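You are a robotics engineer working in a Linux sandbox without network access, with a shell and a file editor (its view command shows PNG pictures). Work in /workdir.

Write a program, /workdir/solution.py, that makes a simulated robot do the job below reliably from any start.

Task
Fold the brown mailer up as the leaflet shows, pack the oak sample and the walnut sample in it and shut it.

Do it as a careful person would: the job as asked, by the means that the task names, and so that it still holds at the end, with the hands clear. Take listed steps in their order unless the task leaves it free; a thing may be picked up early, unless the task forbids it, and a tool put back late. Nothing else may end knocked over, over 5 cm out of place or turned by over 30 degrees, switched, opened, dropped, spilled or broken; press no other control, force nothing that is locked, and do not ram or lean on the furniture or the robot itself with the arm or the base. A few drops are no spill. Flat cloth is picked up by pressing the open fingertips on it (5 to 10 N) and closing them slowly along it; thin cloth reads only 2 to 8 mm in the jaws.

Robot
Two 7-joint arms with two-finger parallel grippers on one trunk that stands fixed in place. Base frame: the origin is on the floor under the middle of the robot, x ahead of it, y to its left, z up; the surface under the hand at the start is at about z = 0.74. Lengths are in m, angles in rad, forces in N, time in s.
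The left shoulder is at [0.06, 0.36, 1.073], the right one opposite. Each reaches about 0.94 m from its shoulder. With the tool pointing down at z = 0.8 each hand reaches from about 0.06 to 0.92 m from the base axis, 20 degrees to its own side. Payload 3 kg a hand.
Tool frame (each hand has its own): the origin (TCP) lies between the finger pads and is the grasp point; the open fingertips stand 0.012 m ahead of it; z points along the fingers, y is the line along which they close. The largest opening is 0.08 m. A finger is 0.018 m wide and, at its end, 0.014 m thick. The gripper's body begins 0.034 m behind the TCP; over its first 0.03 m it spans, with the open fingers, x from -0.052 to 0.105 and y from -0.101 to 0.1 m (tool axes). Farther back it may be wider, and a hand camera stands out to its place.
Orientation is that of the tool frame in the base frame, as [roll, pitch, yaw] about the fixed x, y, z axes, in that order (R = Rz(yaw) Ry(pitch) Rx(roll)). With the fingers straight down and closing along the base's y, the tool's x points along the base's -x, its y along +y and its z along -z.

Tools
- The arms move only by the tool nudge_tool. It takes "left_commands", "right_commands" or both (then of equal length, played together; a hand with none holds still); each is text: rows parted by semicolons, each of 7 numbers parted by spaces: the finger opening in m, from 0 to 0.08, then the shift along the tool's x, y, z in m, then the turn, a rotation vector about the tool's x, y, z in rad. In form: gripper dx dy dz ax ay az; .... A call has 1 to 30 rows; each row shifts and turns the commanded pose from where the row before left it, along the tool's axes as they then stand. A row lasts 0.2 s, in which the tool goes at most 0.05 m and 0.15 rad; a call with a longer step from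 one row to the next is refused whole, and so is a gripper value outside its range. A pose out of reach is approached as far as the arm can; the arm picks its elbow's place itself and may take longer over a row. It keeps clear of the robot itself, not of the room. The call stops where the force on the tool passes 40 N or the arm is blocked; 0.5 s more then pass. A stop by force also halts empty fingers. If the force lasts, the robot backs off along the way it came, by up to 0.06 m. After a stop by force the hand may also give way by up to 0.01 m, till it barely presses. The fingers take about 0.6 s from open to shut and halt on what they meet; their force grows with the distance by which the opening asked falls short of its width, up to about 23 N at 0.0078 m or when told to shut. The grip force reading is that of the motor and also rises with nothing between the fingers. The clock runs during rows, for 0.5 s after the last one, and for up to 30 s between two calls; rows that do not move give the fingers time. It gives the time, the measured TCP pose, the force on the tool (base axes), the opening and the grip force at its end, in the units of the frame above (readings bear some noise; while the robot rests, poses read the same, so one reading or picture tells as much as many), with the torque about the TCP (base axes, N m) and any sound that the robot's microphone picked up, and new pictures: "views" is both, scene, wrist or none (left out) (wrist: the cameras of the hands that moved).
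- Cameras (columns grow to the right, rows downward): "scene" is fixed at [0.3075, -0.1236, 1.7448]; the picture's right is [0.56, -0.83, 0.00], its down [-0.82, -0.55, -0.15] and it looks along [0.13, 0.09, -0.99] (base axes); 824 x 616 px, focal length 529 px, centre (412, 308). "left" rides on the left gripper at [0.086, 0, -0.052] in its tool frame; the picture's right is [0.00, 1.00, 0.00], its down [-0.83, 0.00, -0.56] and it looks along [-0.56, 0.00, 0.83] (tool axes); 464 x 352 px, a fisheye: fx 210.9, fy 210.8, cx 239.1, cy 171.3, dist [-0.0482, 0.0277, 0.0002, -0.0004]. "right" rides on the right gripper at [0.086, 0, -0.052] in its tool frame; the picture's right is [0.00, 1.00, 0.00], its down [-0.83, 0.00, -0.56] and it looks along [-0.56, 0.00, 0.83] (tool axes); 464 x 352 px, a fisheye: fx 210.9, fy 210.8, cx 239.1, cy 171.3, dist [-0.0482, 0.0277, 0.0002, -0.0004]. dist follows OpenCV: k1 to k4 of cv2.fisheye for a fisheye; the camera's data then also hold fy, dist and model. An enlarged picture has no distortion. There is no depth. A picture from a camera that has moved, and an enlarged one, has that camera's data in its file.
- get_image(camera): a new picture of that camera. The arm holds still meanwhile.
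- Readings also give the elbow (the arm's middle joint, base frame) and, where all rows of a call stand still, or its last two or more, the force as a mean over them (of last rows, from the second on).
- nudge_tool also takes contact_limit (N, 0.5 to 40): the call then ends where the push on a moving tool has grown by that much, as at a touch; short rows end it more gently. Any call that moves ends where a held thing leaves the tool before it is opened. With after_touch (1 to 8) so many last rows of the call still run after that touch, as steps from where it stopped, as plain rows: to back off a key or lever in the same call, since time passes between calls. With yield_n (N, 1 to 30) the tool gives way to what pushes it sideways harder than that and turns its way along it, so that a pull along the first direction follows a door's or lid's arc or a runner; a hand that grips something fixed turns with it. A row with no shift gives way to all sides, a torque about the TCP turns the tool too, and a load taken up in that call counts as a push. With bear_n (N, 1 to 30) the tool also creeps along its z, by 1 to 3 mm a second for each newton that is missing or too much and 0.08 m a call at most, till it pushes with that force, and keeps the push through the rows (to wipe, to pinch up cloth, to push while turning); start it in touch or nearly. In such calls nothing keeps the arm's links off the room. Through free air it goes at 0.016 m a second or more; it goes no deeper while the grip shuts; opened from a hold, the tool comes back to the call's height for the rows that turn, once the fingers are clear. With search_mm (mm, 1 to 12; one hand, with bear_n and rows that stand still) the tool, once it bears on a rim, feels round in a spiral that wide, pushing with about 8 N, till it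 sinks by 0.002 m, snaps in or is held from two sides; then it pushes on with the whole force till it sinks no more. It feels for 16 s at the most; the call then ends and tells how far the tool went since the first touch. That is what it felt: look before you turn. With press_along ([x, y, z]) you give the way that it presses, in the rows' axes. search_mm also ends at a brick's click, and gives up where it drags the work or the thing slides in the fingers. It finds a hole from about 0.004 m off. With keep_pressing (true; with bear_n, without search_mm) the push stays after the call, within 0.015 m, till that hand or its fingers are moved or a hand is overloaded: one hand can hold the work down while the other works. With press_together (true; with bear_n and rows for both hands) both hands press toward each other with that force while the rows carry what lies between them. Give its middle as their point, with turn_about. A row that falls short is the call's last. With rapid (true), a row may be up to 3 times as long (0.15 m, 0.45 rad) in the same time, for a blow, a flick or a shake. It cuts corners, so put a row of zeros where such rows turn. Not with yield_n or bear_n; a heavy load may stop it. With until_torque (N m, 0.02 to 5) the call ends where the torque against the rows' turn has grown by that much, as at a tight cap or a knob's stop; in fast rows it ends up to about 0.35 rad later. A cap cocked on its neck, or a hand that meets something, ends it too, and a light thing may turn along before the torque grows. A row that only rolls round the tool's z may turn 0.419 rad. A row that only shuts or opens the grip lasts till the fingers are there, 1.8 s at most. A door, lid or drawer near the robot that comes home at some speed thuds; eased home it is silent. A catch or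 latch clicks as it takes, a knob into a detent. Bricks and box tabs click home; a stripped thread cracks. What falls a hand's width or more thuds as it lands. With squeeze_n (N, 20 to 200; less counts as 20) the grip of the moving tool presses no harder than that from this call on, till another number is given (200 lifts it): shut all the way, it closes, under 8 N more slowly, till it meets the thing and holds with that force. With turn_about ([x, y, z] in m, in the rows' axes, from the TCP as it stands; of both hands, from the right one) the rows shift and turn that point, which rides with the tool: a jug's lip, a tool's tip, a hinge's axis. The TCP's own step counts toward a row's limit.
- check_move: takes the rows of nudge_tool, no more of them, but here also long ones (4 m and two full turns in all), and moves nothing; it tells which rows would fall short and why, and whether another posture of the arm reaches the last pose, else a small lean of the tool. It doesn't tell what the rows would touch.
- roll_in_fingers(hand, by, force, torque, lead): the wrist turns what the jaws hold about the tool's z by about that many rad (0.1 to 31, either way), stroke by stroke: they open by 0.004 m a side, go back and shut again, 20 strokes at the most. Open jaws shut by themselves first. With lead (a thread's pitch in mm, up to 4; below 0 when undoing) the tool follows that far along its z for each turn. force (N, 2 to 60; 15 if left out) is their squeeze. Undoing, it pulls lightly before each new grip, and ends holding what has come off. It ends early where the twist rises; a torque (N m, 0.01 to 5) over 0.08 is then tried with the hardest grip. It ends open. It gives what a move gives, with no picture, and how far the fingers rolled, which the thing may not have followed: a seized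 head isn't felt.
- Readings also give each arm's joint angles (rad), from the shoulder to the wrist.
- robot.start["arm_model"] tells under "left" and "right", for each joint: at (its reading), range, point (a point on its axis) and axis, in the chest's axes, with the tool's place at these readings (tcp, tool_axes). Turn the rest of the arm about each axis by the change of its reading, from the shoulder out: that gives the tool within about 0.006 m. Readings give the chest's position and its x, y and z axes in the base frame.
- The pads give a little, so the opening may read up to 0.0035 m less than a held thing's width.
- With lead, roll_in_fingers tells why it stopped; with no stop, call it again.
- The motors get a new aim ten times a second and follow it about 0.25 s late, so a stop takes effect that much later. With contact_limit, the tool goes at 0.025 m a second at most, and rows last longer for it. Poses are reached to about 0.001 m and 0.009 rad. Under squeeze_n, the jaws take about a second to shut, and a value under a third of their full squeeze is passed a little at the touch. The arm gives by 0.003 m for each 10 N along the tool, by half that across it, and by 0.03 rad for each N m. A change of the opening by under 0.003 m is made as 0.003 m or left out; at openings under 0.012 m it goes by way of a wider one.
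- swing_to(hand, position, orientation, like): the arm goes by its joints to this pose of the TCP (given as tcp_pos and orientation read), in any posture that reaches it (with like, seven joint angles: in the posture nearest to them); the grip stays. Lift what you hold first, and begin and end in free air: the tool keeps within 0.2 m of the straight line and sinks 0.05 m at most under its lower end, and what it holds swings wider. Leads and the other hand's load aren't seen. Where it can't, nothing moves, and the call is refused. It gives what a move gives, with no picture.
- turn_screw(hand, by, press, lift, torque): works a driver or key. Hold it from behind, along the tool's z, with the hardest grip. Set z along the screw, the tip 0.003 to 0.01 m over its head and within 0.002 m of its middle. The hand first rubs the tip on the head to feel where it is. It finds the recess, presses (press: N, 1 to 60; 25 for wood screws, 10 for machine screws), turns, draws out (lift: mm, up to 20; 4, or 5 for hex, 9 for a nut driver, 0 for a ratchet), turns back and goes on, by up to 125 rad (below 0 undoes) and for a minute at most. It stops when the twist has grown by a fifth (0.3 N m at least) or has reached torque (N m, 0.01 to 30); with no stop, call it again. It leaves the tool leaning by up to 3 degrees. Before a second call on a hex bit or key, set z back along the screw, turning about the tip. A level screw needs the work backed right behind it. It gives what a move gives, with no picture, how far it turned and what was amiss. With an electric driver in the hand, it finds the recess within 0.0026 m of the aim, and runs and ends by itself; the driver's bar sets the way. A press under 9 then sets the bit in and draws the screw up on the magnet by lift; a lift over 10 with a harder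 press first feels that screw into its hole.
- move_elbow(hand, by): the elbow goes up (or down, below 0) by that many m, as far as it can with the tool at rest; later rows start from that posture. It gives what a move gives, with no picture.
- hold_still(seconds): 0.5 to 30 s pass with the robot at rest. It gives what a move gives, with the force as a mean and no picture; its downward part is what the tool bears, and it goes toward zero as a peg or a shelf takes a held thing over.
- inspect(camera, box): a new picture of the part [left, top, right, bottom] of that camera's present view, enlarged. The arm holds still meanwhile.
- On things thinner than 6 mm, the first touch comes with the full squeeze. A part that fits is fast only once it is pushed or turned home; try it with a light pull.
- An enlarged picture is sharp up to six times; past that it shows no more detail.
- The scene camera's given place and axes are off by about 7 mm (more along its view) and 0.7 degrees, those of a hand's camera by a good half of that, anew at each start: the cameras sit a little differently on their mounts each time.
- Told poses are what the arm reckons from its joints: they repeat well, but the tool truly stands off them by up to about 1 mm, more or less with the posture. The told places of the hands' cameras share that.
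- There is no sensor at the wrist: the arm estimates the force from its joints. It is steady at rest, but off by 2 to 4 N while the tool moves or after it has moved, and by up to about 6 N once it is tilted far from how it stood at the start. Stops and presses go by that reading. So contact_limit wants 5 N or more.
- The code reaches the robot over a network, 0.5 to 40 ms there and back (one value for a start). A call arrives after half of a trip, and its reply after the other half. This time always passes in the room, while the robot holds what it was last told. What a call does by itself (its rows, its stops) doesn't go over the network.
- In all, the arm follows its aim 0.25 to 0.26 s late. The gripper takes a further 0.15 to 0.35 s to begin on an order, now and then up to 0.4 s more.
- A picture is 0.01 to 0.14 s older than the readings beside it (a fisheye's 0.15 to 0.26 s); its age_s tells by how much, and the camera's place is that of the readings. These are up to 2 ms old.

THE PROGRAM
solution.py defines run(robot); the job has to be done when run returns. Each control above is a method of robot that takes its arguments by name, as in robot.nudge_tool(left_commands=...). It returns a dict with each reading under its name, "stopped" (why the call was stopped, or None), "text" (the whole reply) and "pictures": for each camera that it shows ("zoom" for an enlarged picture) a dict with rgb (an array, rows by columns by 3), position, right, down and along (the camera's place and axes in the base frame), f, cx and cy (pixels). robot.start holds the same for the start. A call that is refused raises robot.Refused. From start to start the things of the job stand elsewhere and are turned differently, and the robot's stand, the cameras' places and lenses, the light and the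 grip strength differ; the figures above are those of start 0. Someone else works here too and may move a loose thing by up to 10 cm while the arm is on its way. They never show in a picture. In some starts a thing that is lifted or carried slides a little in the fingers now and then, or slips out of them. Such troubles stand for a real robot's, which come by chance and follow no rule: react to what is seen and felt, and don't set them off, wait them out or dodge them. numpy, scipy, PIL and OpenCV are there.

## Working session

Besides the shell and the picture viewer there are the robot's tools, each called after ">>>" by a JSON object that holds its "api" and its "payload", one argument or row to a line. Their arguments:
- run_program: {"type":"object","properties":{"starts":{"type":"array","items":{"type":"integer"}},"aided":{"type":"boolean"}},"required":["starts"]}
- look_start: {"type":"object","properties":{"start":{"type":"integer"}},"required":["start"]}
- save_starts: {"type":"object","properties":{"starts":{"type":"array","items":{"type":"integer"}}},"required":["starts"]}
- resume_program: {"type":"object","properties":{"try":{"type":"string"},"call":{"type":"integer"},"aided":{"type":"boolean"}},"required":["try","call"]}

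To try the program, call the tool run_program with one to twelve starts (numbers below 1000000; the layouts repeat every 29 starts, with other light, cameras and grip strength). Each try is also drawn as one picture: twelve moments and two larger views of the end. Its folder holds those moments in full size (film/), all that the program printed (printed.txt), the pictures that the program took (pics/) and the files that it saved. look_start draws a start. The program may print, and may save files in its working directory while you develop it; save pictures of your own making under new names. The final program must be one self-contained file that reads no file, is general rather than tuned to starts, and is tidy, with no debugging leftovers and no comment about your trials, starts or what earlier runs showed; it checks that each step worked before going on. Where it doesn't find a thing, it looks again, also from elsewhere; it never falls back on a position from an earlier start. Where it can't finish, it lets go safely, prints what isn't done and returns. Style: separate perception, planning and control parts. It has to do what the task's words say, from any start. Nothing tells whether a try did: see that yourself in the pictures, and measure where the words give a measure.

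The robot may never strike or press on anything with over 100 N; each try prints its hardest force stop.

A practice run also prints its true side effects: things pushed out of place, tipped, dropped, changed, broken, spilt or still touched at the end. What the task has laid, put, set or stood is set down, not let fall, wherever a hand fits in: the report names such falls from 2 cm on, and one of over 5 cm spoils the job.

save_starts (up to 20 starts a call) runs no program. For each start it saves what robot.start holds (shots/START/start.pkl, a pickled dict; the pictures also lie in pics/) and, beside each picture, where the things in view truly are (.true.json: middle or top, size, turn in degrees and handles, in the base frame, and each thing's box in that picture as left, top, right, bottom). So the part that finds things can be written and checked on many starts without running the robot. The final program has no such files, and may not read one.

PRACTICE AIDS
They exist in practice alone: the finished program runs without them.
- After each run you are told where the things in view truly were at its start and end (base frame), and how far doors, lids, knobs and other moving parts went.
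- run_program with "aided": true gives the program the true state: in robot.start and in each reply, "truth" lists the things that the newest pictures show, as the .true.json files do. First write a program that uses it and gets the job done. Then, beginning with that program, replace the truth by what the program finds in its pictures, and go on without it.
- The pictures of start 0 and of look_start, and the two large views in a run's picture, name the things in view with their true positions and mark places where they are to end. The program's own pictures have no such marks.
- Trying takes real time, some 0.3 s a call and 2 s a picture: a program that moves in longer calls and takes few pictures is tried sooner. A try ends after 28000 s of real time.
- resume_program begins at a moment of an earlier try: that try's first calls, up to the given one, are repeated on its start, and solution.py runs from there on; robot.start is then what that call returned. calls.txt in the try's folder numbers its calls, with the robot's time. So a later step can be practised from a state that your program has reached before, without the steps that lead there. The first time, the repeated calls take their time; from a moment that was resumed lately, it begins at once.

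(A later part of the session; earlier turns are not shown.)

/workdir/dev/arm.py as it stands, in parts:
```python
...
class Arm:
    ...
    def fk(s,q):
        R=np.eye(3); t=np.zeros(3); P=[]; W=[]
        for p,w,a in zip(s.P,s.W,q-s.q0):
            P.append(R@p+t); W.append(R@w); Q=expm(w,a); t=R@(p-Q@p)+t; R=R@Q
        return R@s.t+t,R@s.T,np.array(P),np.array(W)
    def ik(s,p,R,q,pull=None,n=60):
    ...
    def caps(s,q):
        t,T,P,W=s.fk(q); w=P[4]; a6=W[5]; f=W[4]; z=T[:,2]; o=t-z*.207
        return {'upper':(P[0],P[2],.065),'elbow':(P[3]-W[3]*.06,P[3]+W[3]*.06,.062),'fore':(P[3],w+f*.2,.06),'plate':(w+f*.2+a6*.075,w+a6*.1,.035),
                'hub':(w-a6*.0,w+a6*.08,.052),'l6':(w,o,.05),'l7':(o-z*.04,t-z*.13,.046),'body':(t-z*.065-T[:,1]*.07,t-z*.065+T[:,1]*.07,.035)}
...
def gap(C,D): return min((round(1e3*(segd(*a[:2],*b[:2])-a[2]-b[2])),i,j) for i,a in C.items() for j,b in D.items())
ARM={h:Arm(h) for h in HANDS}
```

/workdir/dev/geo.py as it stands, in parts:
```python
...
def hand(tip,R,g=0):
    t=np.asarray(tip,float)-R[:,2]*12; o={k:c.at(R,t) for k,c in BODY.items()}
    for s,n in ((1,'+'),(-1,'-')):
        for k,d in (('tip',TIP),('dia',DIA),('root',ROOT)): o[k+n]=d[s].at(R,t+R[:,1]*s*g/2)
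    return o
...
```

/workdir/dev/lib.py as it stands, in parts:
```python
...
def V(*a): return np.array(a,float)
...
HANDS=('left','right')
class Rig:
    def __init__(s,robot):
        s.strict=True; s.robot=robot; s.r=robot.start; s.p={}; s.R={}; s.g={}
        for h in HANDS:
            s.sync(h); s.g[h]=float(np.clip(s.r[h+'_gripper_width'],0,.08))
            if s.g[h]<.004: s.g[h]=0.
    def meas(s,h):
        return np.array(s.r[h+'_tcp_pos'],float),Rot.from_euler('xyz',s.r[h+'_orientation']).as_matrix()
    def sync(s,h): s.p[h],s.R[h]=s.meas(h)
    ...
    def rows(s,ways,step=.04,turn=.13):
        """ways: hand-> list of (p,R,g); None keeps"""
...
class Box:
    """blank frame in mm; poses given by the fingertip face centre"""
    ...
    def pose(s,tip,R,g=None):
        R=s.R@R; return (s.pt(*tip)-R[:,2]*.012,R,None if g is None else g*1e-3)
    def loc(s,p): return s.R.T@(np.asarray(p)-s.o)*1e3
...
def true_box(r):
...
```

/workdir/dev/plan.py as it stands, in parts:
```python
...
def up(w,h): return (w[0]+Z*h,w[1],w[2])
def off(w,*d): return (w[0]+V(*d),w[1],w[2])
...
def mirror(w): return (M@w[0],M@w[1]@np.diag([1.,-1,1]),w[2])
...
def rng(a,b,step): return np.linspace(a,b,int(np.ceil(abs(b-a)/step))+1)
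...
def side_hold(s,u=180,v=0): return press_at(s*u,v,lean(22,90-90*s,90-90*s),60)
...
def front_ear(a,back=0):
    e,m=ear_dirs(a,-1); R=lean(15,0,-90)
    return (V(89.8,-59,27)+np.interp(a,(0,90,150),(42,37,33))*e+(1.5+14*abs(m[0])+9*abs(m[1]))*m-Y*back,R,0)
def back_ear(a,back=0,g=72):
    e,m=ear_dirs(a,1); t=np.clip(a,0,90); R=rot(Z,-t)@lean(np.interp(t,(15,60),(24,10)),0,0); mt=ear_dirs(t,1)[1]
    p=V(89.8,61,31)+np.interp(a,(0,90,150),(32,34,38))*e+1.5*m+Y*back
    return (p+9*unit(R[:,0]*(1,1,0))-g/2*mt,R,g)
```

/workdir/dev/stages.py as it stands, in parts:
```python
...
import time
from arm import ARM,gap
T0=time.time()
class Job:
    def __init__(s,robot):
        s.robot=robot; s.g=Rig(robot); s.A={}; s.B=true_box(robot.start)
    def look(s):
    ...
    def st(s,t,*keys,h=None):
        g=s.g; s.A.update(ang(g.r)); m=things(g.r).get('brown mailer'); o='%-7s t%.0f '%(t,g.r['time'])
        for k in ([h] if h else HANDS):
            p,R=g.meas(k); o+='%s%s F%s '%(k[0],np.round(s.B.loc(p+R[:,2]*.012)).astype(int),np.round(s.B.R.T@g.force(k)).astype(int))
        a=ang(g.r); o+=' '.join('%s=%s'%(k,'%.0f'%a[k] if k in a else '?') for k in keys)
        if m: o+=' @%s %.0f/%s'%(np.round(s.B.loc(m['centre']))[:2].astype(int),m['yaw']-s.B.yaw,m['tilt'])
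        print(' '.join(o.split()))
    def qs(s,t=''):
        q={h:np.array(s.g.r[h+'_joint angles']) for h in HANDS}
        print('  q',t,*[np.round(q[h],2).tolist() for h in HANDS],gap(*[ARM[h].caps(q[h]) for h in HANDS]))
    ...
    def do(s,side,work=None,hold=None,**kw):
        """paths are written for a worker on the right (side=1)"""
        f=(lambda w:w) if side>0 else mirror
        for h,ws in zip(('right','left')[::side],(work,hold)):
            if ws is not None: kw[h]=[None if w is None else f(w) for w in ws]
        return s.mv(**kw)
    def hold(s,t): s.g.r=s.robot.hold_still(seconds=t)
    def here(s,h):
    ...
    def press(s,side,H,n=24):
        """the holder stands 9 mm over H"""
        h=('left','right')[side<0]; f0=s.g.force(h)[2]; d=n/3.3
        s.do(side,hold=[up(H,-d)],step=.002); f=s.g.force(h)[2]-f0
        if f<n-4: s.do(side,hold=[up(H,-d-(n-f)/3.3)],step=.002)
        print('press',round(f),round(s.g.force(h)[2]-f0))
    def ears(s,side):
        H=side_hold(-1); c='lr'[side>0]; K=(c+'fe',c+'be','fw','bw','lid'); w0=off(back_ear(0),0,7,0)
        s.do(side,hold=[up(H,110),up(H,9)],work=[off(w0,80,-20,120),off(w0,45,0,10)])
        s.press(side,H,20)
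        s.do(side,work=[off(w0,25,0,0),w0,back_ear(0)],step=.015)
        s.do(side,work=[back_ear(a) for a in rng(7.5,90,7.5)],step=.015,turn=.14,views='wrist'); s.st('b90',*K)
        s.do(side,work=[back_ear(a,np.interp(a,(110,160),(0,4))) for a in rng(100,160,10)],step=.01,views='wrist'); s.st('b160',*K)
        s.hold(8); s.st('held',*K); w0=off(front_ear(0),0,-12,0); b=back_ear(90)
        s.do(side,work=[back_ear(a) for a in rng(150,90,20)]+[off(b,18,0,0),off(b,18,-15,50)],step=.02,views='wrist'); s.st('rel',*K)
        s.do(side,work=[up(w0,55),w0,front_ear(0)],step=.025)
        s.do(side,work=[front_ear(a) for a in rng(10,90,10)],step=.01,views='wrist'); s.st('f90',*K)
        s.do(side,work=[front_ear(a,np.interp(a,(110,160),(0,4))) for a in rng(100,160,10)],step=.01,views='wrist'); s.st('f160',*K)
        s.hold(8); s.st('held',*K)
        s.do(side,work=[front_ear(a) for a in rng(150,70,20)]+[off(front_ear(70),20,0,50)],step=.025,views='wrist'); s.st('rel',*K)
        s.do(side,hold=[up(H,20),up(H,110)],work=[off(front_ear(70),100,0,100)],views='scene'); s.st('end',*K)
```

View /workdir/start0/pics/000_scene.png

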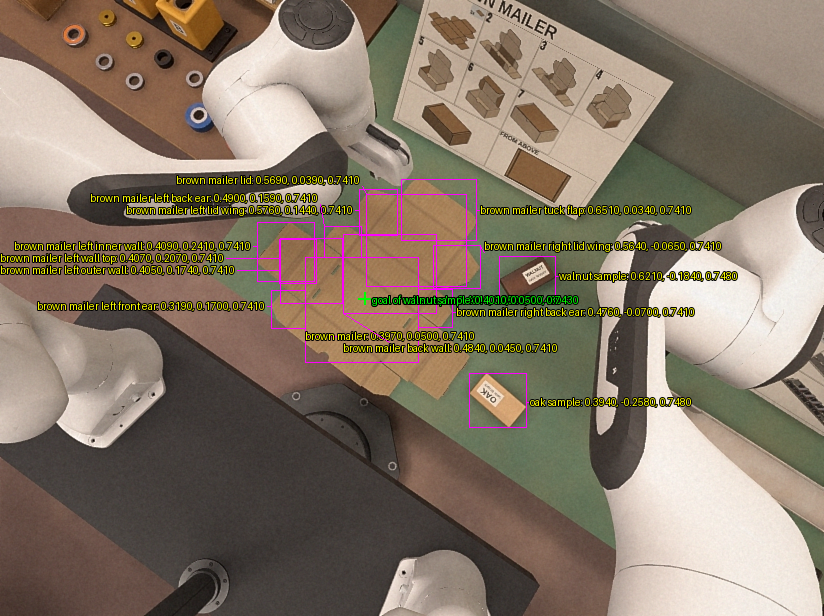

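```bash
cd /workdir; cat > /tmp/p1.py <<'E'
import sys; sys.path.insert(0,'/workdir/dev')
from plan import *
from arm import *
B=Box((.378,.046),-85)
def sols(h,w,n=40):
    p,R,_=B.pose(*w); A=ARM[h]; out=[]; rs=np.random.RandomState(0)
    for i in range(n):
        q=A.q0+rs.randn(7)*V(.5,.4,.6,.3,.8,.4,1.)
        q,e=A.ik(p,R,q)
        if e<1e-3: out.append(q)
    return sorted(out,key=lambda q:q[4])
def lidgap(C):
    o=[]
    for k,(a,b,r) in C.items():
        if k in('body','l7'): continue
        P=np.array([B.loc(a+(b-a)*t) for t in np.linspace(0,1,12)])
        lo=V(-133,56,0); hi=V(133,85,228)
        d=np.linalg.norm(np.maximum(np.maximum(lo-P,P-hi),0),axis=1).min()-r*1e3; o.append((round(d),k))
    return min(o)
for tag,h,w in (('hold','right',side_hold(1)),('b0','left',mirror(back_ear(0))),('b90','left',mirror(back_ear(90))),('b160','left',mirror(back_ear(160)))):
    print(tag)
    for q in sols(h,w)[::3]:
        t,T,P,W=ARM[h].fk(q); print(np.round(q,2),np.round(P[3],2),np.round(B.loc(P[4])),lidgap(ARM[h].caps(q)))
E
python3 /tmp/p1.py; cat runs/042_start0/printed.txt; cat runs/043_start0/printed.txt
```

```text
hold
[ 0.39  0.61 -0.19  2.4  -1.72 -0.49  0.33] [ 0.3  -0.28  1.29] [339.  28. 178.] (91, 'l6')
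[-0.46  0.65  0.61  2.61 -1.13 -0.03 -0.48] [ 0.3  -0.43  1.28] [334. -41. 180.] (91, 'l6')
[-0.39  0.6   0.6   2.68 -0.73 -0.09 -0.82] [ 0.3  -0.41  1.29] [318. -64. 187.] (91, 'l6')
[ 2.76 -0.58 -2.43  2.73 -0.14 -0.11 -1.29] [ 0.29 -0.39  1.3 ] [284. -85. 200.] (91, 'l6')
[ 2.76 -0.58 -2.4   2.73  0.03 -0.11 -1.42] [ 0.29 -0.39  1.3 ] [274. -87. 205.] (91, 'l6')
[-0.38  0.58  0.75  2.73  0.06 -0.11 -1.45] [ 0.29 -0.39  1.3 ] [272. -87. 206.] (91, 'l6')
[-0.38  0.58  0.8   2.72  0.28 -0.11 -1.62] [ 0.29 -0.39  1.31] [258. -88. 211.] (91, 'l6')
[-0.29  0.56  0.84  2.64  0.97 -0.06 -2.19] [ 0.28 -0.36  1.31] [214. -72. 229.] (35, 'hub')
[-0.04  0.47  0.65  2.57  1.36  0.07 -2.48] [ 0.26 -0.32  1.32] [197. -54. 235.] (-2, 'plate')
[ 0.09  0.44  0.53  2.56  1.42  0.13 -2.52] [ 0.25 -0.3   1.33] [196. -51. 236.] (-8, 'plate')
[ 0.23  0.41  0.38  2.56  1.48  0.19 -2.54] [ 0.24 -0.28  1.33] [195. -50. 237.] (-12, 'plate')
[ 0.66  0.38 -0.03  2.55  1.57  0.34 -2.56] [ 0.21 -0.24  1.34] [194. -49. 237.] (-29, 'plate')
[ 0.83  0.39 -0.19  2.55  1.6   0.39 -2.55] [ 0.2  -0.23  1.33] [194. -49. 237.] (-23, 'plate')
b0
[-0.38  0.57  0.43  2.44 -2.21 -0.24  0.73] [0.29 0.41 1.3 ] [-280.   85.  204.] (42, 'l6')
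[ 0.19  0.5  -0.15  2.57 -1.59 -0.48  0.19] [0.28 0.33 1.31] [-299.   43.  196.] (42, 'l6')
[ 0.4   0.52 -0.34  2.57 -1.54 -0.58  0.19] [0.28 0.3  1.31] [-299.   44.  196.] (42, 'l6')
[-0.62  0.53  0.67  2.78 -0.8  -0.14 -0.71] [0.26 0.44 1.31] [-281.  -31.  204.] (42, 'l6')
[ 2.48 -0.52 -2.33  2.84 -0.29 -0.15 -1.13] [0.26 0.44 1.32] [-254.  -53.  216.] (42, 'l6')
[ 2.46 -0.53 -2.27  2.84 -0.09 -0.15 -1.29] [0.26 0.44 1.32] [-243.  -58.  221.] (42, 'l6')
[-0.69  0.55  1.02  2.83  0.45 -0.15 -1.71] [0.26 0.43 1.32] [-209.  -61.  236.] (42, 'l6')
[-0.16  0.33  0.67  2.65  1.57  0.15 -2.58] [0.23 0.34 1.35] [-152.  -21.  261.] (27, 'l6')
[ 0.04  0.29  0.47  2.65  1.6   0.22 -2.58] [0.22 0.32 1.35] [-152.  -21.  261.] (27, 'l6')
[ 0.26  0.27  0.25  2.65  1.62  0.28 -2.57] [0.21 0.3  1.36] [-152.  -21.  261.] (27, 'l6')
[ 0.42  0.26  0.1   2.66  1.63  0.32 -2.57] [0.2  0.29 1.36] [-152.  -21.  261.] (27, 'l6')
[ 0.69  0.26 -0.16  2.66  1.66  0.38 -2.56] [0.19 0.27 1.36] [-153.  -22.  261.] (28, 'l6')
[ 0.94  0.28 -0.4   2.66  1.68  0.44 -2.55] [0.18 0.25 1.36] [-153.  -23.  261.] (28, 'l6')
b90
[-0.2   0.44  0.7   2.56 -1.38  0.37  1.85] [0.26 0.35 1.33] [-140.    4.  251.] (-20, 'hub')
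[-0.07  0.4   0.57  2.57 -1.32  0.31  1.82] [0.25 0.33 1.34] [-141.    2.  250.] (-20, 'hub')
[ 0.2   0.35  0.32  2.58 -1.2   0.22  1.76] [0.23 0.3  1.34] [-142.   -4.  249.] (-20, 'hub')
[ 0.35  0.33  0.18  2.59 -1.13  0.17  1.71] [0.22 0.29 1.35] [-143.   -8.  249.] (-20, 'hub')
[ 0.43  0.33  0.1   2.6  -1.08  0.15  1.67] [0.22 0.28 1.35] [-143.  -11.  248.] (-20, 'hub')
[ 0.73  0.32 -0.17  2.64 -0.84  0.07  1.5 ] [0.2  0.25 1.35] [-143.  -26.  246.] (-17, 'hub')
[ 0.91  0.33 -0.31  2.67 -0.59  0.03  1.3 ] [0.19 0.24 1.35] [-140.  -43.  243.] (-6, 'hub')
[ 1.04  0.33 -0.37  2.7  -0.31  0.01  1.09] [0.18 0.22 1.35] [-133.  -60.  240.] (12, 'hub')
[ 1.1   0.34 -0.39  2.7  -0.12  0.    0.94] [0.17 0.22 1.35] [-127.  -71.  238.] (26, 'hub')
[ 1.12  0.34 -0.4   2.7  -0.05  0.    0.89] [0.17 0.21 1.35] [-124.  -75.  237.] (28, 'l6')
[ 1.16  0.35 -0.4   2.7   0.1   0.    0.78] [0.16 0.21 1.34] [-117.  -82.  236.] (28, 'l6')
[-1.89 -0.37  2.71  2.69  0.43  0.02  0.52] [0.15 0.2  1.34] [-99. -95. 233.] (28, 'l6')
[ 1.36  0.39 -0.48  2.66  0.69  0.05  0.32] [0.14 0.18 1.34] [ -83. -102.  232.] (28, 'l6')
b160
[-0.3   0.59  0.86  2.44 -1.38  0.53  1.83] [0.29 0.37 1.3 ] [-104.   22.  251.] (-24, 'hub')
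[-0.01  0.46  0.58  2.46 -1.22  0.37  1.76] [0.26 0.32 1.32] [-105.   16.  249.] (-24, 'hub')
[ 0.03  0.45  0.53  2.47 -1.19  0.35  1.74] [0.26 0.31 1.33] [-105.   14.  249.] (-24, 'hub')
[ 0.26  0.4   0.32  2.48 -1.06  0.26  1.66] [0.24 0.29 1.33] [-106.    7.  248.] (-24, 'hub')
[ 0.41  0.38  0.18  2.5  -0.96  0.21  1.59] [0.23 0.27 1.34] [-107.    1.  247.] (-24, 'hub')
[ 0.47  0.38  0.13  2.51 -0.91  0.2   1.56] [0.23 0.26 1.34] [-107.   -1.  246.] (-24, 'hub')
[ 0.67  0.37 -0.05  2.53 -0.73  0.14  1.43] [0.21 0.25 1.34] [-106.  -13.  244.] (-24, 'hub')
[ 0.84  0.37 -0.19  2.56 -0.51  0.11  1.26] [0.2  0.23 1.34] [-102.  -27.  242.] (-24, 'hub')
[ 1.    0.38 -0.29  2.58 -0.24  0.08  1.05] [0.18 0.21 1.34] [-95. -43. 239.] (-13, 'hub')
[ 1.03  0.38 -0.31  2.58 -0.18  0.08  1.01] [0.18 0.21 1.34] [-93. -47. 238.] (-10, 'hub')
[ 1.13  0.4  -0.37  2.58  0.05  0.08  0.84] [0.17 0.2  1.33] [-84. -59. 236.] (7, 'hub')
[ 1.19  0.41 -0.4   2.58  0.18  0.08  0.74] [0.16 0.19 1.33] [-78. -65. 235.] (9, 'l6')
[ 1.42  0.47 -0.54  2.54  0.68  0.13  0.36] [0.13 0.16 1.32] [-50. -82. 232.] (9, 'l6')
press 19 19
NOTE ['the left forearm leant on something, up to 14 N']
b90 t118 l[-56 17 31] F[-3 0 -1] r[180 1 6] F[ 4 -6 20] lfe=-6 lbe=85 fw=85 bw=64 lid=? @[1 1] -0/6
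NOTE ['left hand out of reach, approached as far as the arm can: row 4 (row 4: the arm would meet the other arm; short by 0.006 m and 0.0 rad)']
  q stuck [0.72, 0.57, 0.13, 2.11, 2.61, -0.42, -1.74] [1.06, 0.42, -0.42, 2.55, 1.63, 0.48, -2.55] (0, 'hub', 'hub')
[0.3935 0.0842 0.7836] [0.393, 0.0843, 0.7834] [0.2319, 0.1931, 1.2949] [0.186, -0.2041, 1.331]
  q left [0.72, 0.57, 0.13, 2.11, 2.61, -0.42, -1.75] [1.06, 0.42, -0.42, 2.55, 1.63, 0.48, -2.55] (0, 'hub', 'hub')
120.0 [0.2319, 0.1931, 1.2949] ['left hand out of reach, approached as far as the arm can: row 1']
  q right [0.72, 0.57, 0.13, 2.11, 2.61, -0.42, -1.75] [1.06, 0.42, -0.42, 2.55, 1.63, 0.48, -2.55] (0, 'hub', 'hub')
120.8 [0.186, -0.2041, 1.331] ['right hand out of reach, approached as far as the arm can: row 1']
x t121 l[-38 20 31] F[-3 -1 0] r[179 0 6] F[ 3 -7 20] bw=60 @[0 0] 0/6
x t122 l[-38 19 31] F[-3 0 0] r[179 0 6] F[ 4 -6 20] bw=60 lbe=112 row=2 @[0 0] 0/6
```

```bash
cd /workdir; cat >> dev/arm.py <<'E'
def posture(h,p,R,q5=0.):
    """the posture with the forearm twist nearest q5"""
    A=ARM[h]; best=None
    for q7 in (-2.4,-.8,.8):
        q=A.q0.copy(); q[6]=q7
        def pull(q):
            d=.05*(A.q0-q); d[4]=.8*(q5-q[4]); d[6]=0; return d
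        q,e=A.ik(p,R,q,pull)
        c=e*1e3+abs(q[4]-q5)+.2*abs(q[6]+.8)
        if best is None or c<best[0]: best=(c,q)
    return best[1]
E
python3 - <<'E'
import re
s=open('/workdir/dev/stages.py').read()
s=s.replace("from arm import ARM,gap","from arm import ARM,gap,posture")
s=s.replace("    def hold(s,t):","""    def swing(s,h,w,q5=0.):
        p,R,g=s.B.pose(*w); q=posture(h,p,R,q5); t0=s.g.r['time']
        s.g.r=s.robot.swing_to(hand=h,position=p.tolist(),orientation=Rot.from_matrix(R).as_euler('xyz').tolist(),like=q.tolist())
        s.g.sync(h); print('swing',h,np.round(q,2),'%.1fs'%(s.g.r['time']-t0),s.g.r['stopped'],np.round((s.g.p[h]-p)*1e3,1))
    def sw(s,side,work=None,hold=None,**kw):
        f=(lambda w:w) if side>0 else mirror
        for h,w in zip(('right','left')[::side],(work,hold)):
            if w is not None: s.swing(h,f(w),**kw)
    def hold(s,t):""")
open('/workdir/dev/stages.py','w').write(s)
E
cat > solution.py <<'E'
import sys; sys.path.insert(0,'/workdir/dev')
from stages import *
def run(robot):
    s=Job(robot); side=-1; s.qs('start')
    H=side_hold(-1); c='lr'[side>0]; K=(c+'fe',c+'be','fw','bw','lid'); w0=off(back_ear(0),0,7,0)
    s.sw(side,hold=up(H,90),work=off(w0,60,0,90)); s.qs()
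    s.do(side,hold=[up(H,9)],work=[off(w0,45,0,10)]); s.qs()
    s.press(side,H,20)
    s.do(side,work=[off(w0,25,0,0),w0,back_ear(0)],step=.015); s.qs()
    for a0 in (0,30,60):
        s.do(side,work=[back_ear(a) for a in rng(a0+7.5,a0+30,7.5)],step=.015,turn=.14,views='wrist'); s.st('b%d'%(a0+30),*K); s.qs()
    s.do(side,work=[back_ear(a,np.interp(a,(110,160),(0,4))) for a in rng(100,160,10)],step=.01,views='both'); s.st('b160',*K); s.qs()
    s.hold(8); s.st('held',*K); w0=off(front_ear(0),0,-12,0); b=back_ear(90)
    s.do(side,work=[back_ear(a) for a in rng(150,90,20)]+[off(b,18,0,0),off(b,18,-15,50)],step=.02,views='wrist'); s.st('rel',*K); s.qs()
    s.do(side,work=[up(w0,55),w0,front_ear(0)],step=.025); s.qs()
    s.do(side,work=[front_ear(a) for a in rng(10,90,10)],step=.01,views='wrist'); s.st('f90',*K); s.qs()
    s.do(side,work=[front_ear(a,np.interp(a,(110,160),(0,4))) for a in rng(100,160,10)],step=.01,views='both'); s.st('f160',*K); s.qs()
    s.hold(8); s.st('held',*K)
    s.do(side,work=[front_ear(a) for a in rng(150,70,20)]+[off(front_ear(70),20,0,50)],step=.025,views='wrist'); s.st('rel',*K)
    s.do(side,hold=[up(H,20),up(H,110)],work=[off(front_ear(70),100,0,100)],views='scene'); s.st('end',*K); s.qs()
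E
```

```text
(no output)
```

>>> {"api": "resume_program", "payload": {
  "try": "041_start0",
  "call": 27,
  "aided": true
}}

```text
start 0: the program ran to its end; ended at 123 s after 7 calls; force stops 0; side effects: mailer left back ear is still touched; mailer right inner is still touched; picture: runs/044_start0/film.png
truly, at the start (base frame, m): brown mailer middle [0.397, 0.05, 0.741], turned -93.0 degrees; oak sample middle [0.394, -0.258, 0.748], turned 83.0 degrees; brown mailer inside top [0.401, 0.05, 0.743], turned -93.0 degrees; walnut sample middle [0.621, -0.184, 0.748], turned -27.0 degrees; brown mailer left lid wing middle [0.576, 0.144, 0.741], turned to 0.0 degrees (shut 90.0, open 0.0); brown mailer left back ear middle [0.49, 0.159, 0.741], turned to 0.0 degrees (shut 90.0, open 0.0); brown mailer lid middle [0.569, 0.039, 0.741], turned to -0.0 degrees (shut 90.0, open 0.0); brown mailer back wall middle [0.484, 0.045, 0.741], turned to -0.0 degrees (shut 90.0, open 0.0); brown mailer tuck flap middle [0.651, 0.034, 0.741], turned to -0.0 degrees (shut 90.0, open 0.0); brown mailer left outer wall middle [0.405, 0.174, 0.741], turned to -0.0 degrees (shut 90.0, open 0.0); brown mailer left wall top middle [0.407, 0.207, 0.741], turned to 0.0 degrees (shut 90.0, open 0.0); brown mailer left inner wall middle [0.409, 0.241, 0.741], turned to 0.0 degrees (shut 90.0, open 0.0); end bracket middle [0.525, -0.438, 0.757], turned 5.0 degrees; brown mailer right lid wing middle [0.564, -0.065, 0.741], turned to 0.0 degrees (shut 90.0, open 0.0); brown mailer right back ear middle [0.476, -0.07, 0.741], turned to 0.0 degrees (shut 90.0, open 0.0); brown mailer left front ear middle [0.319, 0.17, 0.741], turned to -0.0 degrees (shut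 90.0, open 0.0)
truly, at the end (base frame, m): brown mailer middle [0.378, 0.046, 0.742], turned -85.0 degrees; oak sample middle [0.394, -0.258, 0.748], turned 83.0 degrees; brown mailer inside top [0.382, 0.046, 0.744], turned -85.0 degrees; walnut sample middle [0.621, -0.184, 0.748], turned -27.0 degrees; brown mailer right inner wall middle [0.395, -0.144, 0.741], turned to 0.2 degrees (shut 90.0, open 0.0); brown mailer right wall top middle [0.392, -0.111, 0.741], turned to -0.1 degrees (shut 90.0, open 0.0); brown mailer left back ear middle [0.409, 0.158, 0.772], turned to 38.6 degrees (shut 90.0, open 0.0); brown mailer left outer wall middle [0.367, 0.169, 0.743], turned to 0.0 degrees (shut 90.0, open 0.0); brown mailer right outer wall middle [0.389, -0.078, 0.741], turned to 0.3 degrees (shut 90.0, open 0.0); brown mailer left front ear middle [0.306, 0.155, 0.772], turned to -6.2 degrees (shut 90.0, open 0.0); brown mailer left wall top middle [0.364, 0.203, 0.743], turned to 0.0 degrees (shut 90.0, open 0.0); brown mailer left lid wing middle [0.423, 0.154, 0.859], turned to 0.0 degrees (shut 90.0, open 0.0); brown mailer right back ear middle [0.445, -0.064, 0.771], turned to -0.7 degrees (shut 90.0, open 0.0); brown mailer right front ear middle [0.327, -0.074, 0.77], turned to -6.2 degrees (shut 90.0, open 0.0); brown mailer left inner wall middle [0.361, 0.236, 0.743], turned to -0.0 degrees (shut 90.0, open 0.0); brown mailer back wall middle [0.434, 0.051, 0.773], turned to 90.5 degrees (shut 90.0, open 0.0)
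truly, parts that move: brown mailer left lid wing turns from 90 (shut) to 0 (open) degrees: 0 at the start, 0 to 0 on the way, 0 at the end; brown mailer left back ear turns from 90 (shut) to 0 (open) degrees: 0 at the start, -0.7 to 38.6 on the way, 38.6 at the end; brown mailer lid turns from 90 (shut) to 0 (open) degrees: -0 at the start, -0 to 1.4 on the way, 1.4 at the end; brown mailer back wall turns from 90 (shut) to 0 (open) degrees: -0 at the start, -0 to 90.5 on the way, 90.5 at the end; brown mailer tuck flap turns from 90 (shut) to 0 (open) degrees: -0 at the start, -0 to 16 on the way, 16 at the end; brown mailer left outer wall turns from 90 (shut) to 0 (open) degrees: -0 at the start, -0 to -0 on the way, 0 at the end; brown mailer left wall top turns from 90 (shut) to 0 (open) degrees: 0 at the start, 0 to 0 on the way, 0 at the end; brown mailer left inner wall turns from 90 (shut) to 0 (open) degrees: 0 at the start, 0 to 0 on the way, -0 at the end
  q start [-0.82, -0.08, 0.97, 2.33, 0.33, 1.21, -0.08] [1.08, -0.03, -0.49, 2.75, 1.01, 0.35, -1.91] (242, 'body', 'plate')
swing left [ 1.38 -0.42 -1.3   2.95  0.05  0.23 -1.45] 4.5s None [0.7 0.7 0.1]
swing right [-0.97  0.38  1.35  2.81 -0.    0.14 -1.31] 4.2s None [ 0.5 -0.4  0.5]
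  q  [1.38, -0.41, -1.3, 2.95, 0.07, 0.23, -1.46] [-0.98, 0.39, 1.35, 2.81, -0.02, 0.14, -1.31] (294, 'body', 'plate')
  q  [2.22, -0.49, -2.09, 2.88, 0.17, -0.07, -1.6] [-0.41, 0.55, 0.76, 2.74, -0.05, -0.09, -1.35] (292, 'body', 'plate')
press 20 20
  q  [2.46, -0.54, -2.18, 2.84, 0.23, -0.16, -1.53] [-0.37, 0.58, 0.72, 2.73, -0.05, -0.11, -1.36] (248, 'body', 'plate')
b30 t122 l[-109 10 31] F[-2 2 1] r[180 0 6] F[ 4 -4 20] lfe=-6 lbe=25 fw=? bw=90 lid=? @[0 0] -0/0
  q  [2.81, -0.54, -2.21, 2.85, 0.66, -0.46, -1.15] [-0.37, 0.58, 0.72, 2.73, -0.05, -0.11, -1.36] (181, 'body', 'plate')
NOTE ['left hand out of reach, approached as far as the arm can: row 3 (row 3: joint 1, 6 at its end (1 is at the shoulder); short by 0.007 m and 0.105 rad)']
```

```bash
cd /workdir; cat > /tmp/p2.py <<'E'
import sys; sys.path.insert(0,'/workdir/dev')
from plan import *
from arm import *
B=Box((.378,.046),-85)
def interp(w0,w1,n):
    r=Rot.from_matrix(w0[1].T@w1[1]).as_rotvec()
    return [(w0[0]+(w1[0]-w0[0])*t,w0[1]@Rot.from_rotvec(r*t).as_matrix(),0) for t in np.linspace(0,1,n+1)[1:]]
def track(h,q,ws):
    for a,b in zip(ws,ws[1:]):
        for w in interp(a,b,12):
            p,R,_=B.pose(*w); q,e=ARM[h].ik(p,R,q)
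    return q
w0=off(back_ear(0),0,7,0); m=lambda L:[mirror(w) for w in L]
for q,ws,obs in (([1.38,-0.41,-1.3,2.95,0.07,0.23,-1.46],[off(w0,60,0,90),off(w0,45,0,10)],[2.22,-0.49,-2.09,2.88,0.17,-0.07,-1.6]),
   ([2.22,-0.49,-2.09,2.88,0.17,-0.07,-1.6],[off(w0,45,0,10),off(w0,25,0,0),w0,back_ear(0)],[2.46,-0.54,-2.18,2.84,0.23,-0.16,-1.53]),
   ([2.46,-0.54,-2.18,2.84,0.23,-0.16,-1.53],[back_ear(a) for a in rng(0,30,7.5)],[2.81,-0.54,-2.21,2.85,0.66,-0.46,-1.15])):
    r=track('left',np.array(q),m(ws)); print(np.round(r,2),obs,np.round(ARM['left'].fk(r)[2][3],3),np.round(ARM['left'].fk(np.array(obs))[2][3],3),np.round(ARM['left'].fk(np.array(q))[2][3],3))
H=side_hold(1)
r=track('right',np.array([-0.98,0.39,1.35,2.81,-0.02,0.14,-1.31]),[up(H,90),up(H,9)]); print(np.round(r,2),[-0.41,0.55,0.76,2.74,-0.05,-0.09,-1.35])
E
python3 /tmp/p2.py
```

```text
[ 2.21 -0.49 -2.09  2.88  0.17 -0.06 -1.6 ] [2.22, -0.49, -2.09, 2.88, 0.17, -0.07, -1.6] [0.228 0.466 1.332] [0.229 0.464 1.333] [0.118 0.479 1.372]
[ 2.45 -0.54 -2.17  2.84  0.23 -0.15 -1.54] [2.46, -0.54, -2.18, 2.84, 0.23, -0.16, -1.53] [0.26  0.437 1.32 ] [0.26  0.435 1.32 ] [0.229 0.464 1.333]
[ 2.79 -0.54 -2.2   2.85  0.66 -0.45 -1.16] [2.81, -0.54, -2.21, 2.85, 0.66, -0.46, -1.15] [0.275 0.367 1.319] [0.275 0.364 1.319] [0.26  0.435 1.32 ]
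[-0.42  0.55  0.77  2.74 -0.04 -0.09 -1.36] [-0.41, 0.55, 0.76, 2.74, -0.05, -0.09, -1.35]
```

```bash
cd /workdir; cat > dev/fake.py <<'E'
"""a kinematic stand-in for the robot: reach, joint ends, arm to arm and arm to lid"""
from arm import *
import arm
class Fake:
    class Refused(Exception): pass
    def __init__(s,q=None):
        s.q={h:ARM[h].q0.copy() for h in HANDS} if q is None else {h:np.array(a,float) for h,a in zip(HANDS,q)}
        s.t=0; s.g={h:.08 for h in HANDS}; s.cmd={h:ARM[h].fk(s.q[h])[:2] for h in HANDS}; s.B=None; s.lid=None; s.reset(); s.start=s.reply(); s.calls=0
    def reset(s): s.worst={'lim':(9,),'gap':(999,),'lid':(999,),'err':(0,),'trunk':(999,)}
    def reply(s):
        r={'time':s.t,'stopped':None,'text':'','truth':[]}
        for h in HANDS:
            p,R=ARM[h].fk(s.q[h])[:2]; r.update({h+'_tcp_pos':p,h+'_orientation':Rot.from_matrix(R).as_euler('xyz'),h+'_force':[0,0,0],h+'_ft_torque':[0,0,0],h+'_finger_force':0,h+'_gripper_width':s.g[h],h+'_joint angles':s.q[h].copy()})
        return r
    def check(s):
        C={h:ARM[h].caps(s.q[h]) for h in HANDS}; W=s.worst
        W['gap']=min(W['gap'],gap({k:C['left'][k] for k in ('fore','plate','hub','l6','l7')},{k:C['right'][k] for k in ('fore','plate','hub','l6','l7')})+(s.calls,))
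        for h in HANDS:
            m=np.minimum(s.q[h]-ARM[h].lim[:,0],ARM[h].lim[:,1]-s.q[h]); W['lim']=min(W['lim'],(round(float(m.min()),2),h[0]+str(m.argmin()+1),s.calls))
            if s.lid is not None:
                for k in ('fore','plate','hub','l6'):
                    a,b,r=C[h][k]; P=(a+np.linspace(0,1,12)[:,None]*(b-a)-s.B.o)@s.B.R*1e3
                    for lo,hi in s.lid:
                        W['lid']=min(W['lid'],(round(np.linalg.norm(np.maximum(np.maximum(lo-P,P-hi),0),axis=1).min()-r*1e3),h[0]+k,s.calls))
    def nudge_tool(s,left_commands=None,right_commands=None,**kw):
        s.calls+=1; rows={h:[np.array(r.split(),float) for r in c.split(';')] for h,c in zip(HANDS,(left_commands,right_commands)) if c}
        n=len(next(iter(rows.values())))
        for i in range(n):
            for h in rows:
                r=rows[h][i]; p,R=s.cmd[h]; s.g[h]=r[0]; k=int(max(1,np.linalg.norm(r[1:4])/.015,np.linalg.norm(r[4:])/.04))
                for t in np.linspace(0,1,k+1)[1:]:
                    c=(p+R@r[1:4]*t,R@Rot.from_rotvec(r[4:]*t).as_matrix()); s.q[h],e=ARM[h].ik(*c,s.q[h],n=6)
                s.cmd[h]=c; s.worst['err']=max(s.worst['err'],(round(e*1e3),h[0],s.calls))
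            if i%2==0 or i==n-1: s.check()
        s.t+=.2*n+.5; return s.reply()
    def hold_still(s,seconds): s.calls+=1; s.t+=seconds; return s.reply()
    def swing_to(s,hand,position,orientation,like):
        s.calls+=1; R=Rot.from_euler('xyz',orientation).as_matrix(); like=np.array(like)
        s.q[hand],e=ARM[hand].ik(np.array(position),R,like,lambda q:.5*(like-q)); s.cmd[hand]=(np.array(position),R); s.t+=3; s.worst['err']=max(s.worst['err'],(round(e*1e3),hand[0],s.calls)); return s.reply()
LID_UP=[(V(-133,56,0),V(133,70,165)),(V(-77,50,0),V(77,70,228))]
def dry(fn,c,yaw,q=None,lid=None,quiet=True):
    import stages,io,contextlib
    f=Fake(q); f.B=Box(c,yaw); f.lid=lid; j=stages.Job(f,f.B); j.look=lambda:None
    with contextlib.redirect_stdout(io.StringIO()) if quiet else contextlib.nullcontext(): fn(j)
    return f
E
python3 - <<'E'
s=open('/workdir/dev/arm.py').read()
s=s[:s.index('def posture')]+'''def posture(h,p,R,turn=0.):
    """the posture nearest to an upright elbow; turn swings the elbow outward"""
    A=ARM[h]; sg=1 if h=='left' else -1; d=p-R[:,2]*.2-A.P[0]; az=np.arctan2(d[1],d[0]); cam=np.arctan2(R[1,0],R[0,0])
    q7=(az-cam-np.pi+.8+np.pi)%(2*np.pi)-np.pi-.8
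    like=V(az+sg*turn,.3,-sg*turn,2.2,0,.7,q7)
    return A.ik(p,R,like,lambda q:V(.3,.1,.3,.1,.5,.1,0)*(like-q))[0]
'''
open('/workdir/dev/arm.py','w').write(s)
s=open('/workdir/dev/stages.py').read()
s=s.replace("def __init__(s,robot):\n        s.robot=robot; s.g=Rig(robot); s.A={}; s.B=true_box(robot.start)","def __init__(s,robot,B=None):\n        s.robot=robot; s.g=Rig(robot); s.A={}; s.B=B or true_box(robot.start)")
s=s.replace("def swing(s,h,w,q5=0.):","def swing(s,h,w,turn=0.):").replace("posture(h,p,R,q5)","posture(h,p,R,turn)")
s=s.replace("        s.do(side,hold=[up(H,110),up(H,9)],work=[off(w0,80,-20,120),off(w0,45,0,10)])\n","        s.sw(side,hold=up(H,90),work=off(w0,60,0,90),turn=turn)\n        s.do(side,hold=[up(H,9)],work=[off(w0,45,0,10)])\n").replace("def ears(s,side):","def ears(s,side,turn=0.):")
open('/workdir/dev/stages.py','w').write(s)
E
cat > /tmp/p3.py <<'E'
import sys; sys.path.insert(0,'/workdir/dev')
from fake import *
for h in HANDS:
    t,T=ARM[h].fk(ARM[h].q0)[:2]; print(np.round(posture(h,t,T),2),ARM[h].q0)
for c in ((.45,.05),(.52,.05),(.58,.05),(.52,.12),(.52,-.02)):
  for side in (-1,1):
    for turn in (-.6,0,.6):
        f=dry(lambda j:j.ears(side,turn),c,-90,lid=LID_UP); print(c,side,turn,f.worst['lim'],f.worst['gap'],f.worst['lid'],f.worst['err'])
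E
time python3 /tmp/p3.py
```

```text
[ 0.    0.03  0.41  2.18 -0.02  0.94  0.42] [ 0.3213  0.0302  0.0901  2.1759 -0.0033  0.9358  0.4126]
[0.05 0.03 0.   2.06 0.   1.05 0.05] [ 0.0702  0.0291 -0.0168  2.0626  0.0012  1.05    0.0515]
(0.45, 0.05) -1 -0.6 (0.0, 'l7', 3) (144, 'fore', 'hub', 13) (-25, 'rplate', 3) (940, 'l', 3)
(0.45, 0.05) -1 0 (0.0, 'l7', 3) (141, 'fore', 'hub', 13) (7, 'rplate', 5) (920, 'l', 3)
(0.45, 0.05) -1 0.6 (0.19, 'l4', 16) (114, 'hub', 'plate', 8) (0, 'll6', 8) (0, 'r', 16)
(0.45, 0.05) 1 -0.6 (0.0, 'l7', 3) (-1, 'hub', 'plate', 8) (-46, 'rfore', 8) (914, 'l', 3)
(0.45, 0.05) 1 0 (0.0, 'l7', 3) (7, 'hub', 'plate', 8) (-39, 'rfore', 8) (907, 'l', 3)
(0.45, 0.05) 1 0.6 (0.29, 'r4', 16) (72, 'hub', 'plate', 8) (-31, 'rfore', 8) (0, 'r', 16)
(0.52, 0.05) -1 -0.6 (0.0, 'l7', 3) (146, 'fore', 'hub', 13) (-22, 'rplate', 4) (927, 'l', 3)
(0.52, 0.05) -1 0 (0.0, 'l7', 3) (144, 'fore', 'plate', 13) (12, 'rplate', 16) (925, 'l', 3)
(0.52, 0.05) -1 0.6 (0.4, 'l4', 11) (106, 'hub', 'plate', 8) (0, 'll6', 8) (0, 'r', 16)
(0.52, 0.05) 1 -0.6 (0.0, 'l7', 3) (0, 'hub', 'plate', 8) (-59, 'rfore', 8) (917, 'l', 3)
(0.52, 0.05) 1 0 (0.0, 'l7', 3) (13, 'hub', 'plate', 8) (-49, 'rfore', 8) (920, 'l', 3)
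(0.52, 0.05) 1 0.6 (0.51, 'r4', 11) (80, 'hub', 'plate', 8) (-40, 'rfore', 8) (0, 'r', 16)
(0.58, 0.05) -1 -0.6 (0.0, 'l7', 3) (156, 'fore', 'hub', 11) (-22, 'rplate', 3) (927, 'l', 3)
(0.58, 0.05) -1 0 (0.0, 'l7', 3) (161, 'fore', 'plate', 11) (11, 'rplate', 16) (941, 'l', 3)
(0.58, 0.05) -1 0.6 (0.57, 'l4', 11) (107, 'hub', 'plate', 8) (0, 'll6', 8) (0, 'r', 16)
(0.58, 0.05) 1 -0.6 (0.0, 'l7', 3) (5, 'hub', 'plate', 8) (-60, 'rfore', 8) (941, 'l', 3)
(0.58, 0.05) 1 0 (0.0, 'l7', 3) (20, 'hub', 'plate', 8) (-58, 'rfore', 8) (932, 'l', 3)
(0.58, 0.05) 1 0.6 (0.66, 'r4', 11) (90, 'hub', 'plate', 8) (-50, 'rfore', 8) (0, 'r', 16)
(0.52, 0.12) -1 -0.6 (0.0, 'l7', 3) (112, 'fore', 'hub', 7) (-4, 'rplate', 3) (933, 'l', 3)
(0.52, 0.12) -1 0 (0.0, 'l7', 3) (122, 'fore', 'plate', 7) (7, 'lfore', 8) (919, 'l', 3)
(0.52, 0.12) -1 0.6 (0.34, 'l4', 11) (109, 'hub', 'plate', 8) (0, 'll6', 8) (0, 'r', 16)
(0.52, 0.12) 1 -0.6 (0.0, 'l7', 3) (6, 'fore', 'hub', 11) (-60, 'rfore', 8) (919, 'l', 3)
(0.52, 0.12) 1 0 (0.0, 'l7', 3) (16, 'fore', 'hub', 10) (-60, 'rfore', 8) (909, 'l', 3)
(0.52, 0.12) 1 0.6 (0.56, 'l4', 16) (88, 'hub', 'plate', 8) (-54, 'rfore', 8) (0, 'r', 16)
(0.52, -0.02) -1 -0.6 (0.0, 'l7', 3) (184, 'fore', 'hub', 13) (-21, 'rplate', 3) (920, 'l', 3)
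(0.52, -0.02) -1 0 (0.0, 'l7', 3) (177, 'fore', 'hub', 13) (-7, 'rplate', 16) (926, 'l', 3)
(0.52, -0.02) -1 0.6 (0.49, 'l4', 11) (105, 'l7', 'plate', 10) (0, 'll6', 8) (0, 'r', 16)
(0.52, -0.02) 1 -0.6 (0.0, 'l7', 3) (-8, 'hub', 'plate', 8) (-44, 'rfore', 8) (915, 'l', 3)
(0.52, -0.02) 1 0 (0.0, 'l7', 3) (1, 'hub', 'plate', 8) (-35, 'rplate', 3) (923, 'l', 3)
(0.52, -0.02) 1 0.6 (0.42, 'r4', 11) (71, 'hub', 'plate', 8) (-25, 'rfore', 8) (0, 'r', 16)
real	0m15.832s
user	0m15.888s
sys	0m0.088s
```

```bash
cd /workdir; cat > /tmp/p4.py <<'E'
import sys; sys.path.insert(0,'/workdir/dev')
from fake import *
for h in HANDS:
    print(ARM[h].P,ARM[h].W)
    for k,v in ARM[h].caps(ARM[h].q0).items(): print(k,v)
E
python3 /tmp/p4.py
```

```text
[[0.0601 0.36   1.073 ]
 [0.0601 0.36   1.073 ]
 [0.0692 0.357  1.3889]
 [0.1447 0.324  1.3864]
 [0.4727 0.1805 1.2249]
 [0.4727 0.1805 1.2249]
 [0.5533 0.1451 1.1179]] [[ 0.      0.     -1.    ]
 [ 0.3158  0.9488  0.    ]
 [-0.0287  0.0095 -0.9995]
 [ 0.3998  0.9166 -0.0027]
 [-0.7372  0.3233  0.5934]
 [ 0.4016  0.9158  0.    ]
 [ 0.0003 -0.0001  1.    ]]
upper (array([0.0601, 0.36  , 1.073 ]), array([0.0692, 0.357 , 1.3889]), 0.065)
elbow (array([0.1207, 0.269 , 1.3866]), array([0.1687, 0.379 , 1.3862]), 0.062)
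fore (array([0.1447, 0.324 , 1.3864]), array([0.3253, 0.2452, 1.3436]), 0.06)
plate (array([0.3554, 0.3138, 1.3436]), array([0.5129, 0.2721, 1.2249]), 0.035)
hub (array([0.4727, 0.1805, 1.2249]), array([0.5048, 0.2538, 1.2249]), 0.052)
l6 (array([0.4727, 0.1805, 1.2249]), array([0.5534, 0.1451, 1.2249]), 0.05)
l7 (array([0.5534, 0.1451, 1.2649]), array([0.5533, 0.1451, 1.1479]), 0.046)
body (array([0.5533, 0.0751, 1.0829]), array([0.5534, 0.2151, 1.0829]), 0.035)
[[ 0.0601 -0.36    1.073 ]
 [ 0.0601 -0.36    1.073 ]
 [ 0.0693 -0.3594  1.3889]
 [ 0.1517 -0.355   1.3865]
 [ 0.5252 -0.3351  1.2668]
 [ 0.5252 -0.3351  1.2668]
 [ 0.6131 -0.3304  1.1598]] [[ 0.      0.      1.    ]
 [-0.0701  0.9975  0.    ]
 [ 0.0292  0.002   0.9996]
 [-0.0533  0.9986 -0.0005]
 [ 0.866   0.046  -0.4979]
 [-0.0528  0.9986  0.0006]
 [-0.0004  0.0005 -1.    ]]
upper (array([ 0.0601, -0.36  ,  1.073 ]), array([ 0.0693, -0.3594,  1.3889]), 0.065)
elbow (array([ 0.1549, -0.4149,  1.3865]), array([ 0.1485, -0.2951,  1.3865]), 0.062)
fore (array([ 0.1517, -0.355 ,  1.3865]), array([ 0.6984, -0.3259,  1.1672]), 0.06)
plate (array([ 0.6944, -0.251 ,  1.1673]), array([ 0.5199, -0.2352,  1.2669]), 0.035)
hub (array([ 0.5252, -0.3351,  1.2668]), array([ 0.521 , -0.2552,  1.2668]), 0.052)
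l6 (array([ 0.5252, -0.3351,  1.2668]), array([ 0.6131, -0.3304,  1.2668]), 0.05)
l7 (array([ 0.6131, -0.3304,  1.3068]), array([ 0.6131, -0.3304,  1.1898]), 0.046)
body (array([ 0.6131, -0.4003,  1.1248]), array([ 0.6129, -0.2603,  1.1248]), 0.035)
```

```bash
cd /workdir; python3 - <<'E'
s=open('/workdir/dev/arm.py').read()
s=s.replace("f=W[4]; z=","f=W[4]*np.sign(W[4]@(P[3]-w)); z=")
s=s[:s.index('def posture')]+'''def posture(h,p,R,turn=0.):
    """the posture nearest to an upright elbow; turn swings the elbow outward"""
    A=ARM[h]; sg=-1 if h=='left' else 1; d=p-R[:,2]*.2-A.P[0]; az=sg*np.arctan2(d[1],d[0]); cam=sg*np.arctan2(R[1,0],R[0,0]); mid=A.lim[6].mean()
    q7=(az-cam-mid)%(2*np.pi)-np.pi+mid
    like=V(az-turn,.3,turn,2.2,0,.7,q7)
    return A.ik(p,R,like,lambda q:V(.3,.1,.3,.1,.5,.1,0)*(like-q))[0]
'''
open('/workdir/dev/arm.py','w').write(s)
E
cat > /tmp/p3.py <<'E'
import sys; sys.path.insert(0,'/workdir/dev')
from fake import *
for h in HANDS:
    t,T=ARM[h].fk(ARM[h].q0)[:2]; print(np.round(posture(h,t,T),2),ARM[h].q0,ARM[h].lim.T)
for c in ((.45,.05),(.52,.05),(.58,.05),(.52,.12),(.52,-.02)):
  for side in (-1,1):
    for turn in (0,.5,1):
        f=dry(lambda j:j.ears(side,turn),c,-90,lid=LID_UP); print(c,side,turn,f.worst['lim'],f.worst['gap'],f.worst['lid'],f.worst['err'])
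E
time python3 /tmp/p3.py
```

```text
[ 0.41  0.03 -0.    2.18  0.    0.94  0.41] [ 0.3213  0.0302  0.0901  2.1759 -0.0033  0.9358  0.4126] [[-2.8623 -1.7279 -2.8623  0.1047 -2.8623 -0.576  -3.6477]
 [ 2.8623  1.7279  2.8623  3.0369  2.8623  3.1241  2.0769]]
[0.05 0.03 0.   2.06 0.   1.05 0.05] [ 0.0702  0.0291 -0.0168  2.0626  0.0012  1.05    0.0515] [[-2.8623 -1.7279 -2.8623  0.1047 -2.8623 -0.576  -3.6477]
 [ 2.8623  1.7279  2.8623  3.0369  2.8623  3.1241  2.0769]]
(0.45, 0.05) -1 0 (0.2, 'l4', 11) (69, 'l6', 'hub', 8) (0, 'll6', 8) (0, 'r', 16)
(0.45, 0.05) -1 0.5 (0.2, 'l4', 11) (122, 'hub', 'plate', 8) (0, 'll6', 8) (0, 'r', 16)
(0.45, 0.05) -1 1 (0.2, 'l4', 11) (142, 'hub', 'hub', 8) (0, 'll6', 8) (0, 'r', 16)
(0.45, 0.05) 1 0 (0.28, 'r4', 16) (62, 'hub', 'hub', 8) (0, 'rl6', 8) (0, 'r', 16)
(0.45, 0.05) 1 0.5 (0.29, 'r4', 16) (78, 'hub', 'hub', 8) (0, 'rl6', 8) (0, 'r', 16)
(0.45, 0.05) 1 1 (0.29, 'l4', 16) (142, 'hub', 'hub', 8) (0, 'rl6', 8) (0, 'r', 16)
(0.52, 0.05) -1 0 (0.39, 'l4', 11) (81, 'l6', 'hub', 8) (0, 'll6', 8) (0, 'r', 16)
(0.52, 0.05) -1 0.5 (0.38, 'l4', 11) (125, 'hub', 'plate', 8) (0, 'll6', 8) (0, 'r', 16)
(0.52, 0.05) -1 1 (0.38, 'l4', 11) (154, 'l6', 'hub', 8) (0, 'll6', 8) (0, 'r', 16)
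(0.52, 0.05) 1 0 (0.52, 'r4', 16) (75, 'hub', 'plate', 8) (0, 'rl6', 8) (0, 'r', 16)
(0.52, 0.05) 1 0.5 (0.51, 'r4', 16) (124, 'hub', 'plate', 8) (0, 'rl6', 8) (0, 'r', 16)
(0.52, 0.05) 1 1 (0.5, 'r4', 11) (157, 'hub', 'hub', 8) (0, 'rl6', 8) (0, 'r', 16)
(0.58, 0.05) -1 0 (0.56, 'l4', 11) (94, 'l6', 'plate', 8) (0, 'll6', 8) (0, 'r', 16)
(0.58, 0.05) -1 0.5 (0.55, 'l4', 11) (133, 'hub', 'plate', 8) (0, 'll6', 8) (0, 'r', 16)
(0.58, 0.05) -1 1 (0.54, 'l4', 11) (159, 'l6', 'hub', 10) (0, 'll6', 8) (0, 'r', 16)
(0.58, 0.05) 1 0 (0.68, 'r4', 11) (93, 'hub', 'plate', 8) (0, 'rl6', 8) (0, 'r', 16)
(0.58, 0.05) 1 0.5 (0.67, 'r4', 11) (136, 'hub', 'plate', 8) (0, 'rl6', 8) (0, 'r', 16)
(0.58, 0.05) 1 1 (0.65, 'r4', 11) (164, 'l7', 'l7', 8) (0, 'rl6', 8) (0, 'r', 16)
(0.52, 0.12) -1 0 (0.33, 'l4', 11) (84, 'hub', 'plate', 8) (0, 'll6', 8) (0, 'r', 16)
(0.52, 0.12) -1 0.5 (0.32, 'l4', 11) (129, 'hub', 'hub', 8) (0, 'll6', 8) (0, 'r', 16)
(0.52, 0.12) -1 1 (0.32, 'l4', 11) (160, 'hub', 'hub', 8) (0, 'll6', 8) (0, 'r', 16)
(0.52, 0.12) 1 0 (0.54, 'l4', 16) (89, 'hub', 'hub', 8) (0, 'rl6', 8) (0, 'r', 16)
(0.52, 0.12) 1 0.5 (0.52, 'l4', 16) (129, 'hub', 'hub', 8) (0, 'rl6', 8) (0, 'r', 16)
(0.52, 0.12) 1 1 (0.5, 'l4', 16) (163, 'hub', 'hub', 8) (0, 'rl6', 8) (0, 'r', 16)
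(0.52, -0.02) -1 0 (0.48, 'l4', 11) (74, 'l6', 'hub', 8) (0, 'll6', 8) (0, 'r', 16)
(0.52, -0.02) -1 0.5 (0.47, 'l4', 11) (114, 'l6', 'plate', 8) (0, 'll6', 8) (0, 'r', 16)
(0.52, -0.02) -1 1 (0.46, 'l4', 11) (140, 'l6', 'hub', 10) (0, 'll6', 8) (0, 'r', 16)
(0.52, -0.02) 1 0 (0.43, 'r4', 11) (68, 'hub', 'plate', 8) (0, 'rl6', 8) (0, 'r', 16)
(0.52, -0.02) 1 0.5 (0.42, 'r4', 11) (122, 'hub', 'plate', 8) (0, 'rl6', 8) (0, 'r', 16)
(0.52, -0.02) 1 1 (0.41, 'r4', 11) (152, 'hub', 'plate', 8) (0, 'rl6', 8) (0, 'r', 16)
real	0m9.994s
user	0m10.093s
sys	0m0.076s
```

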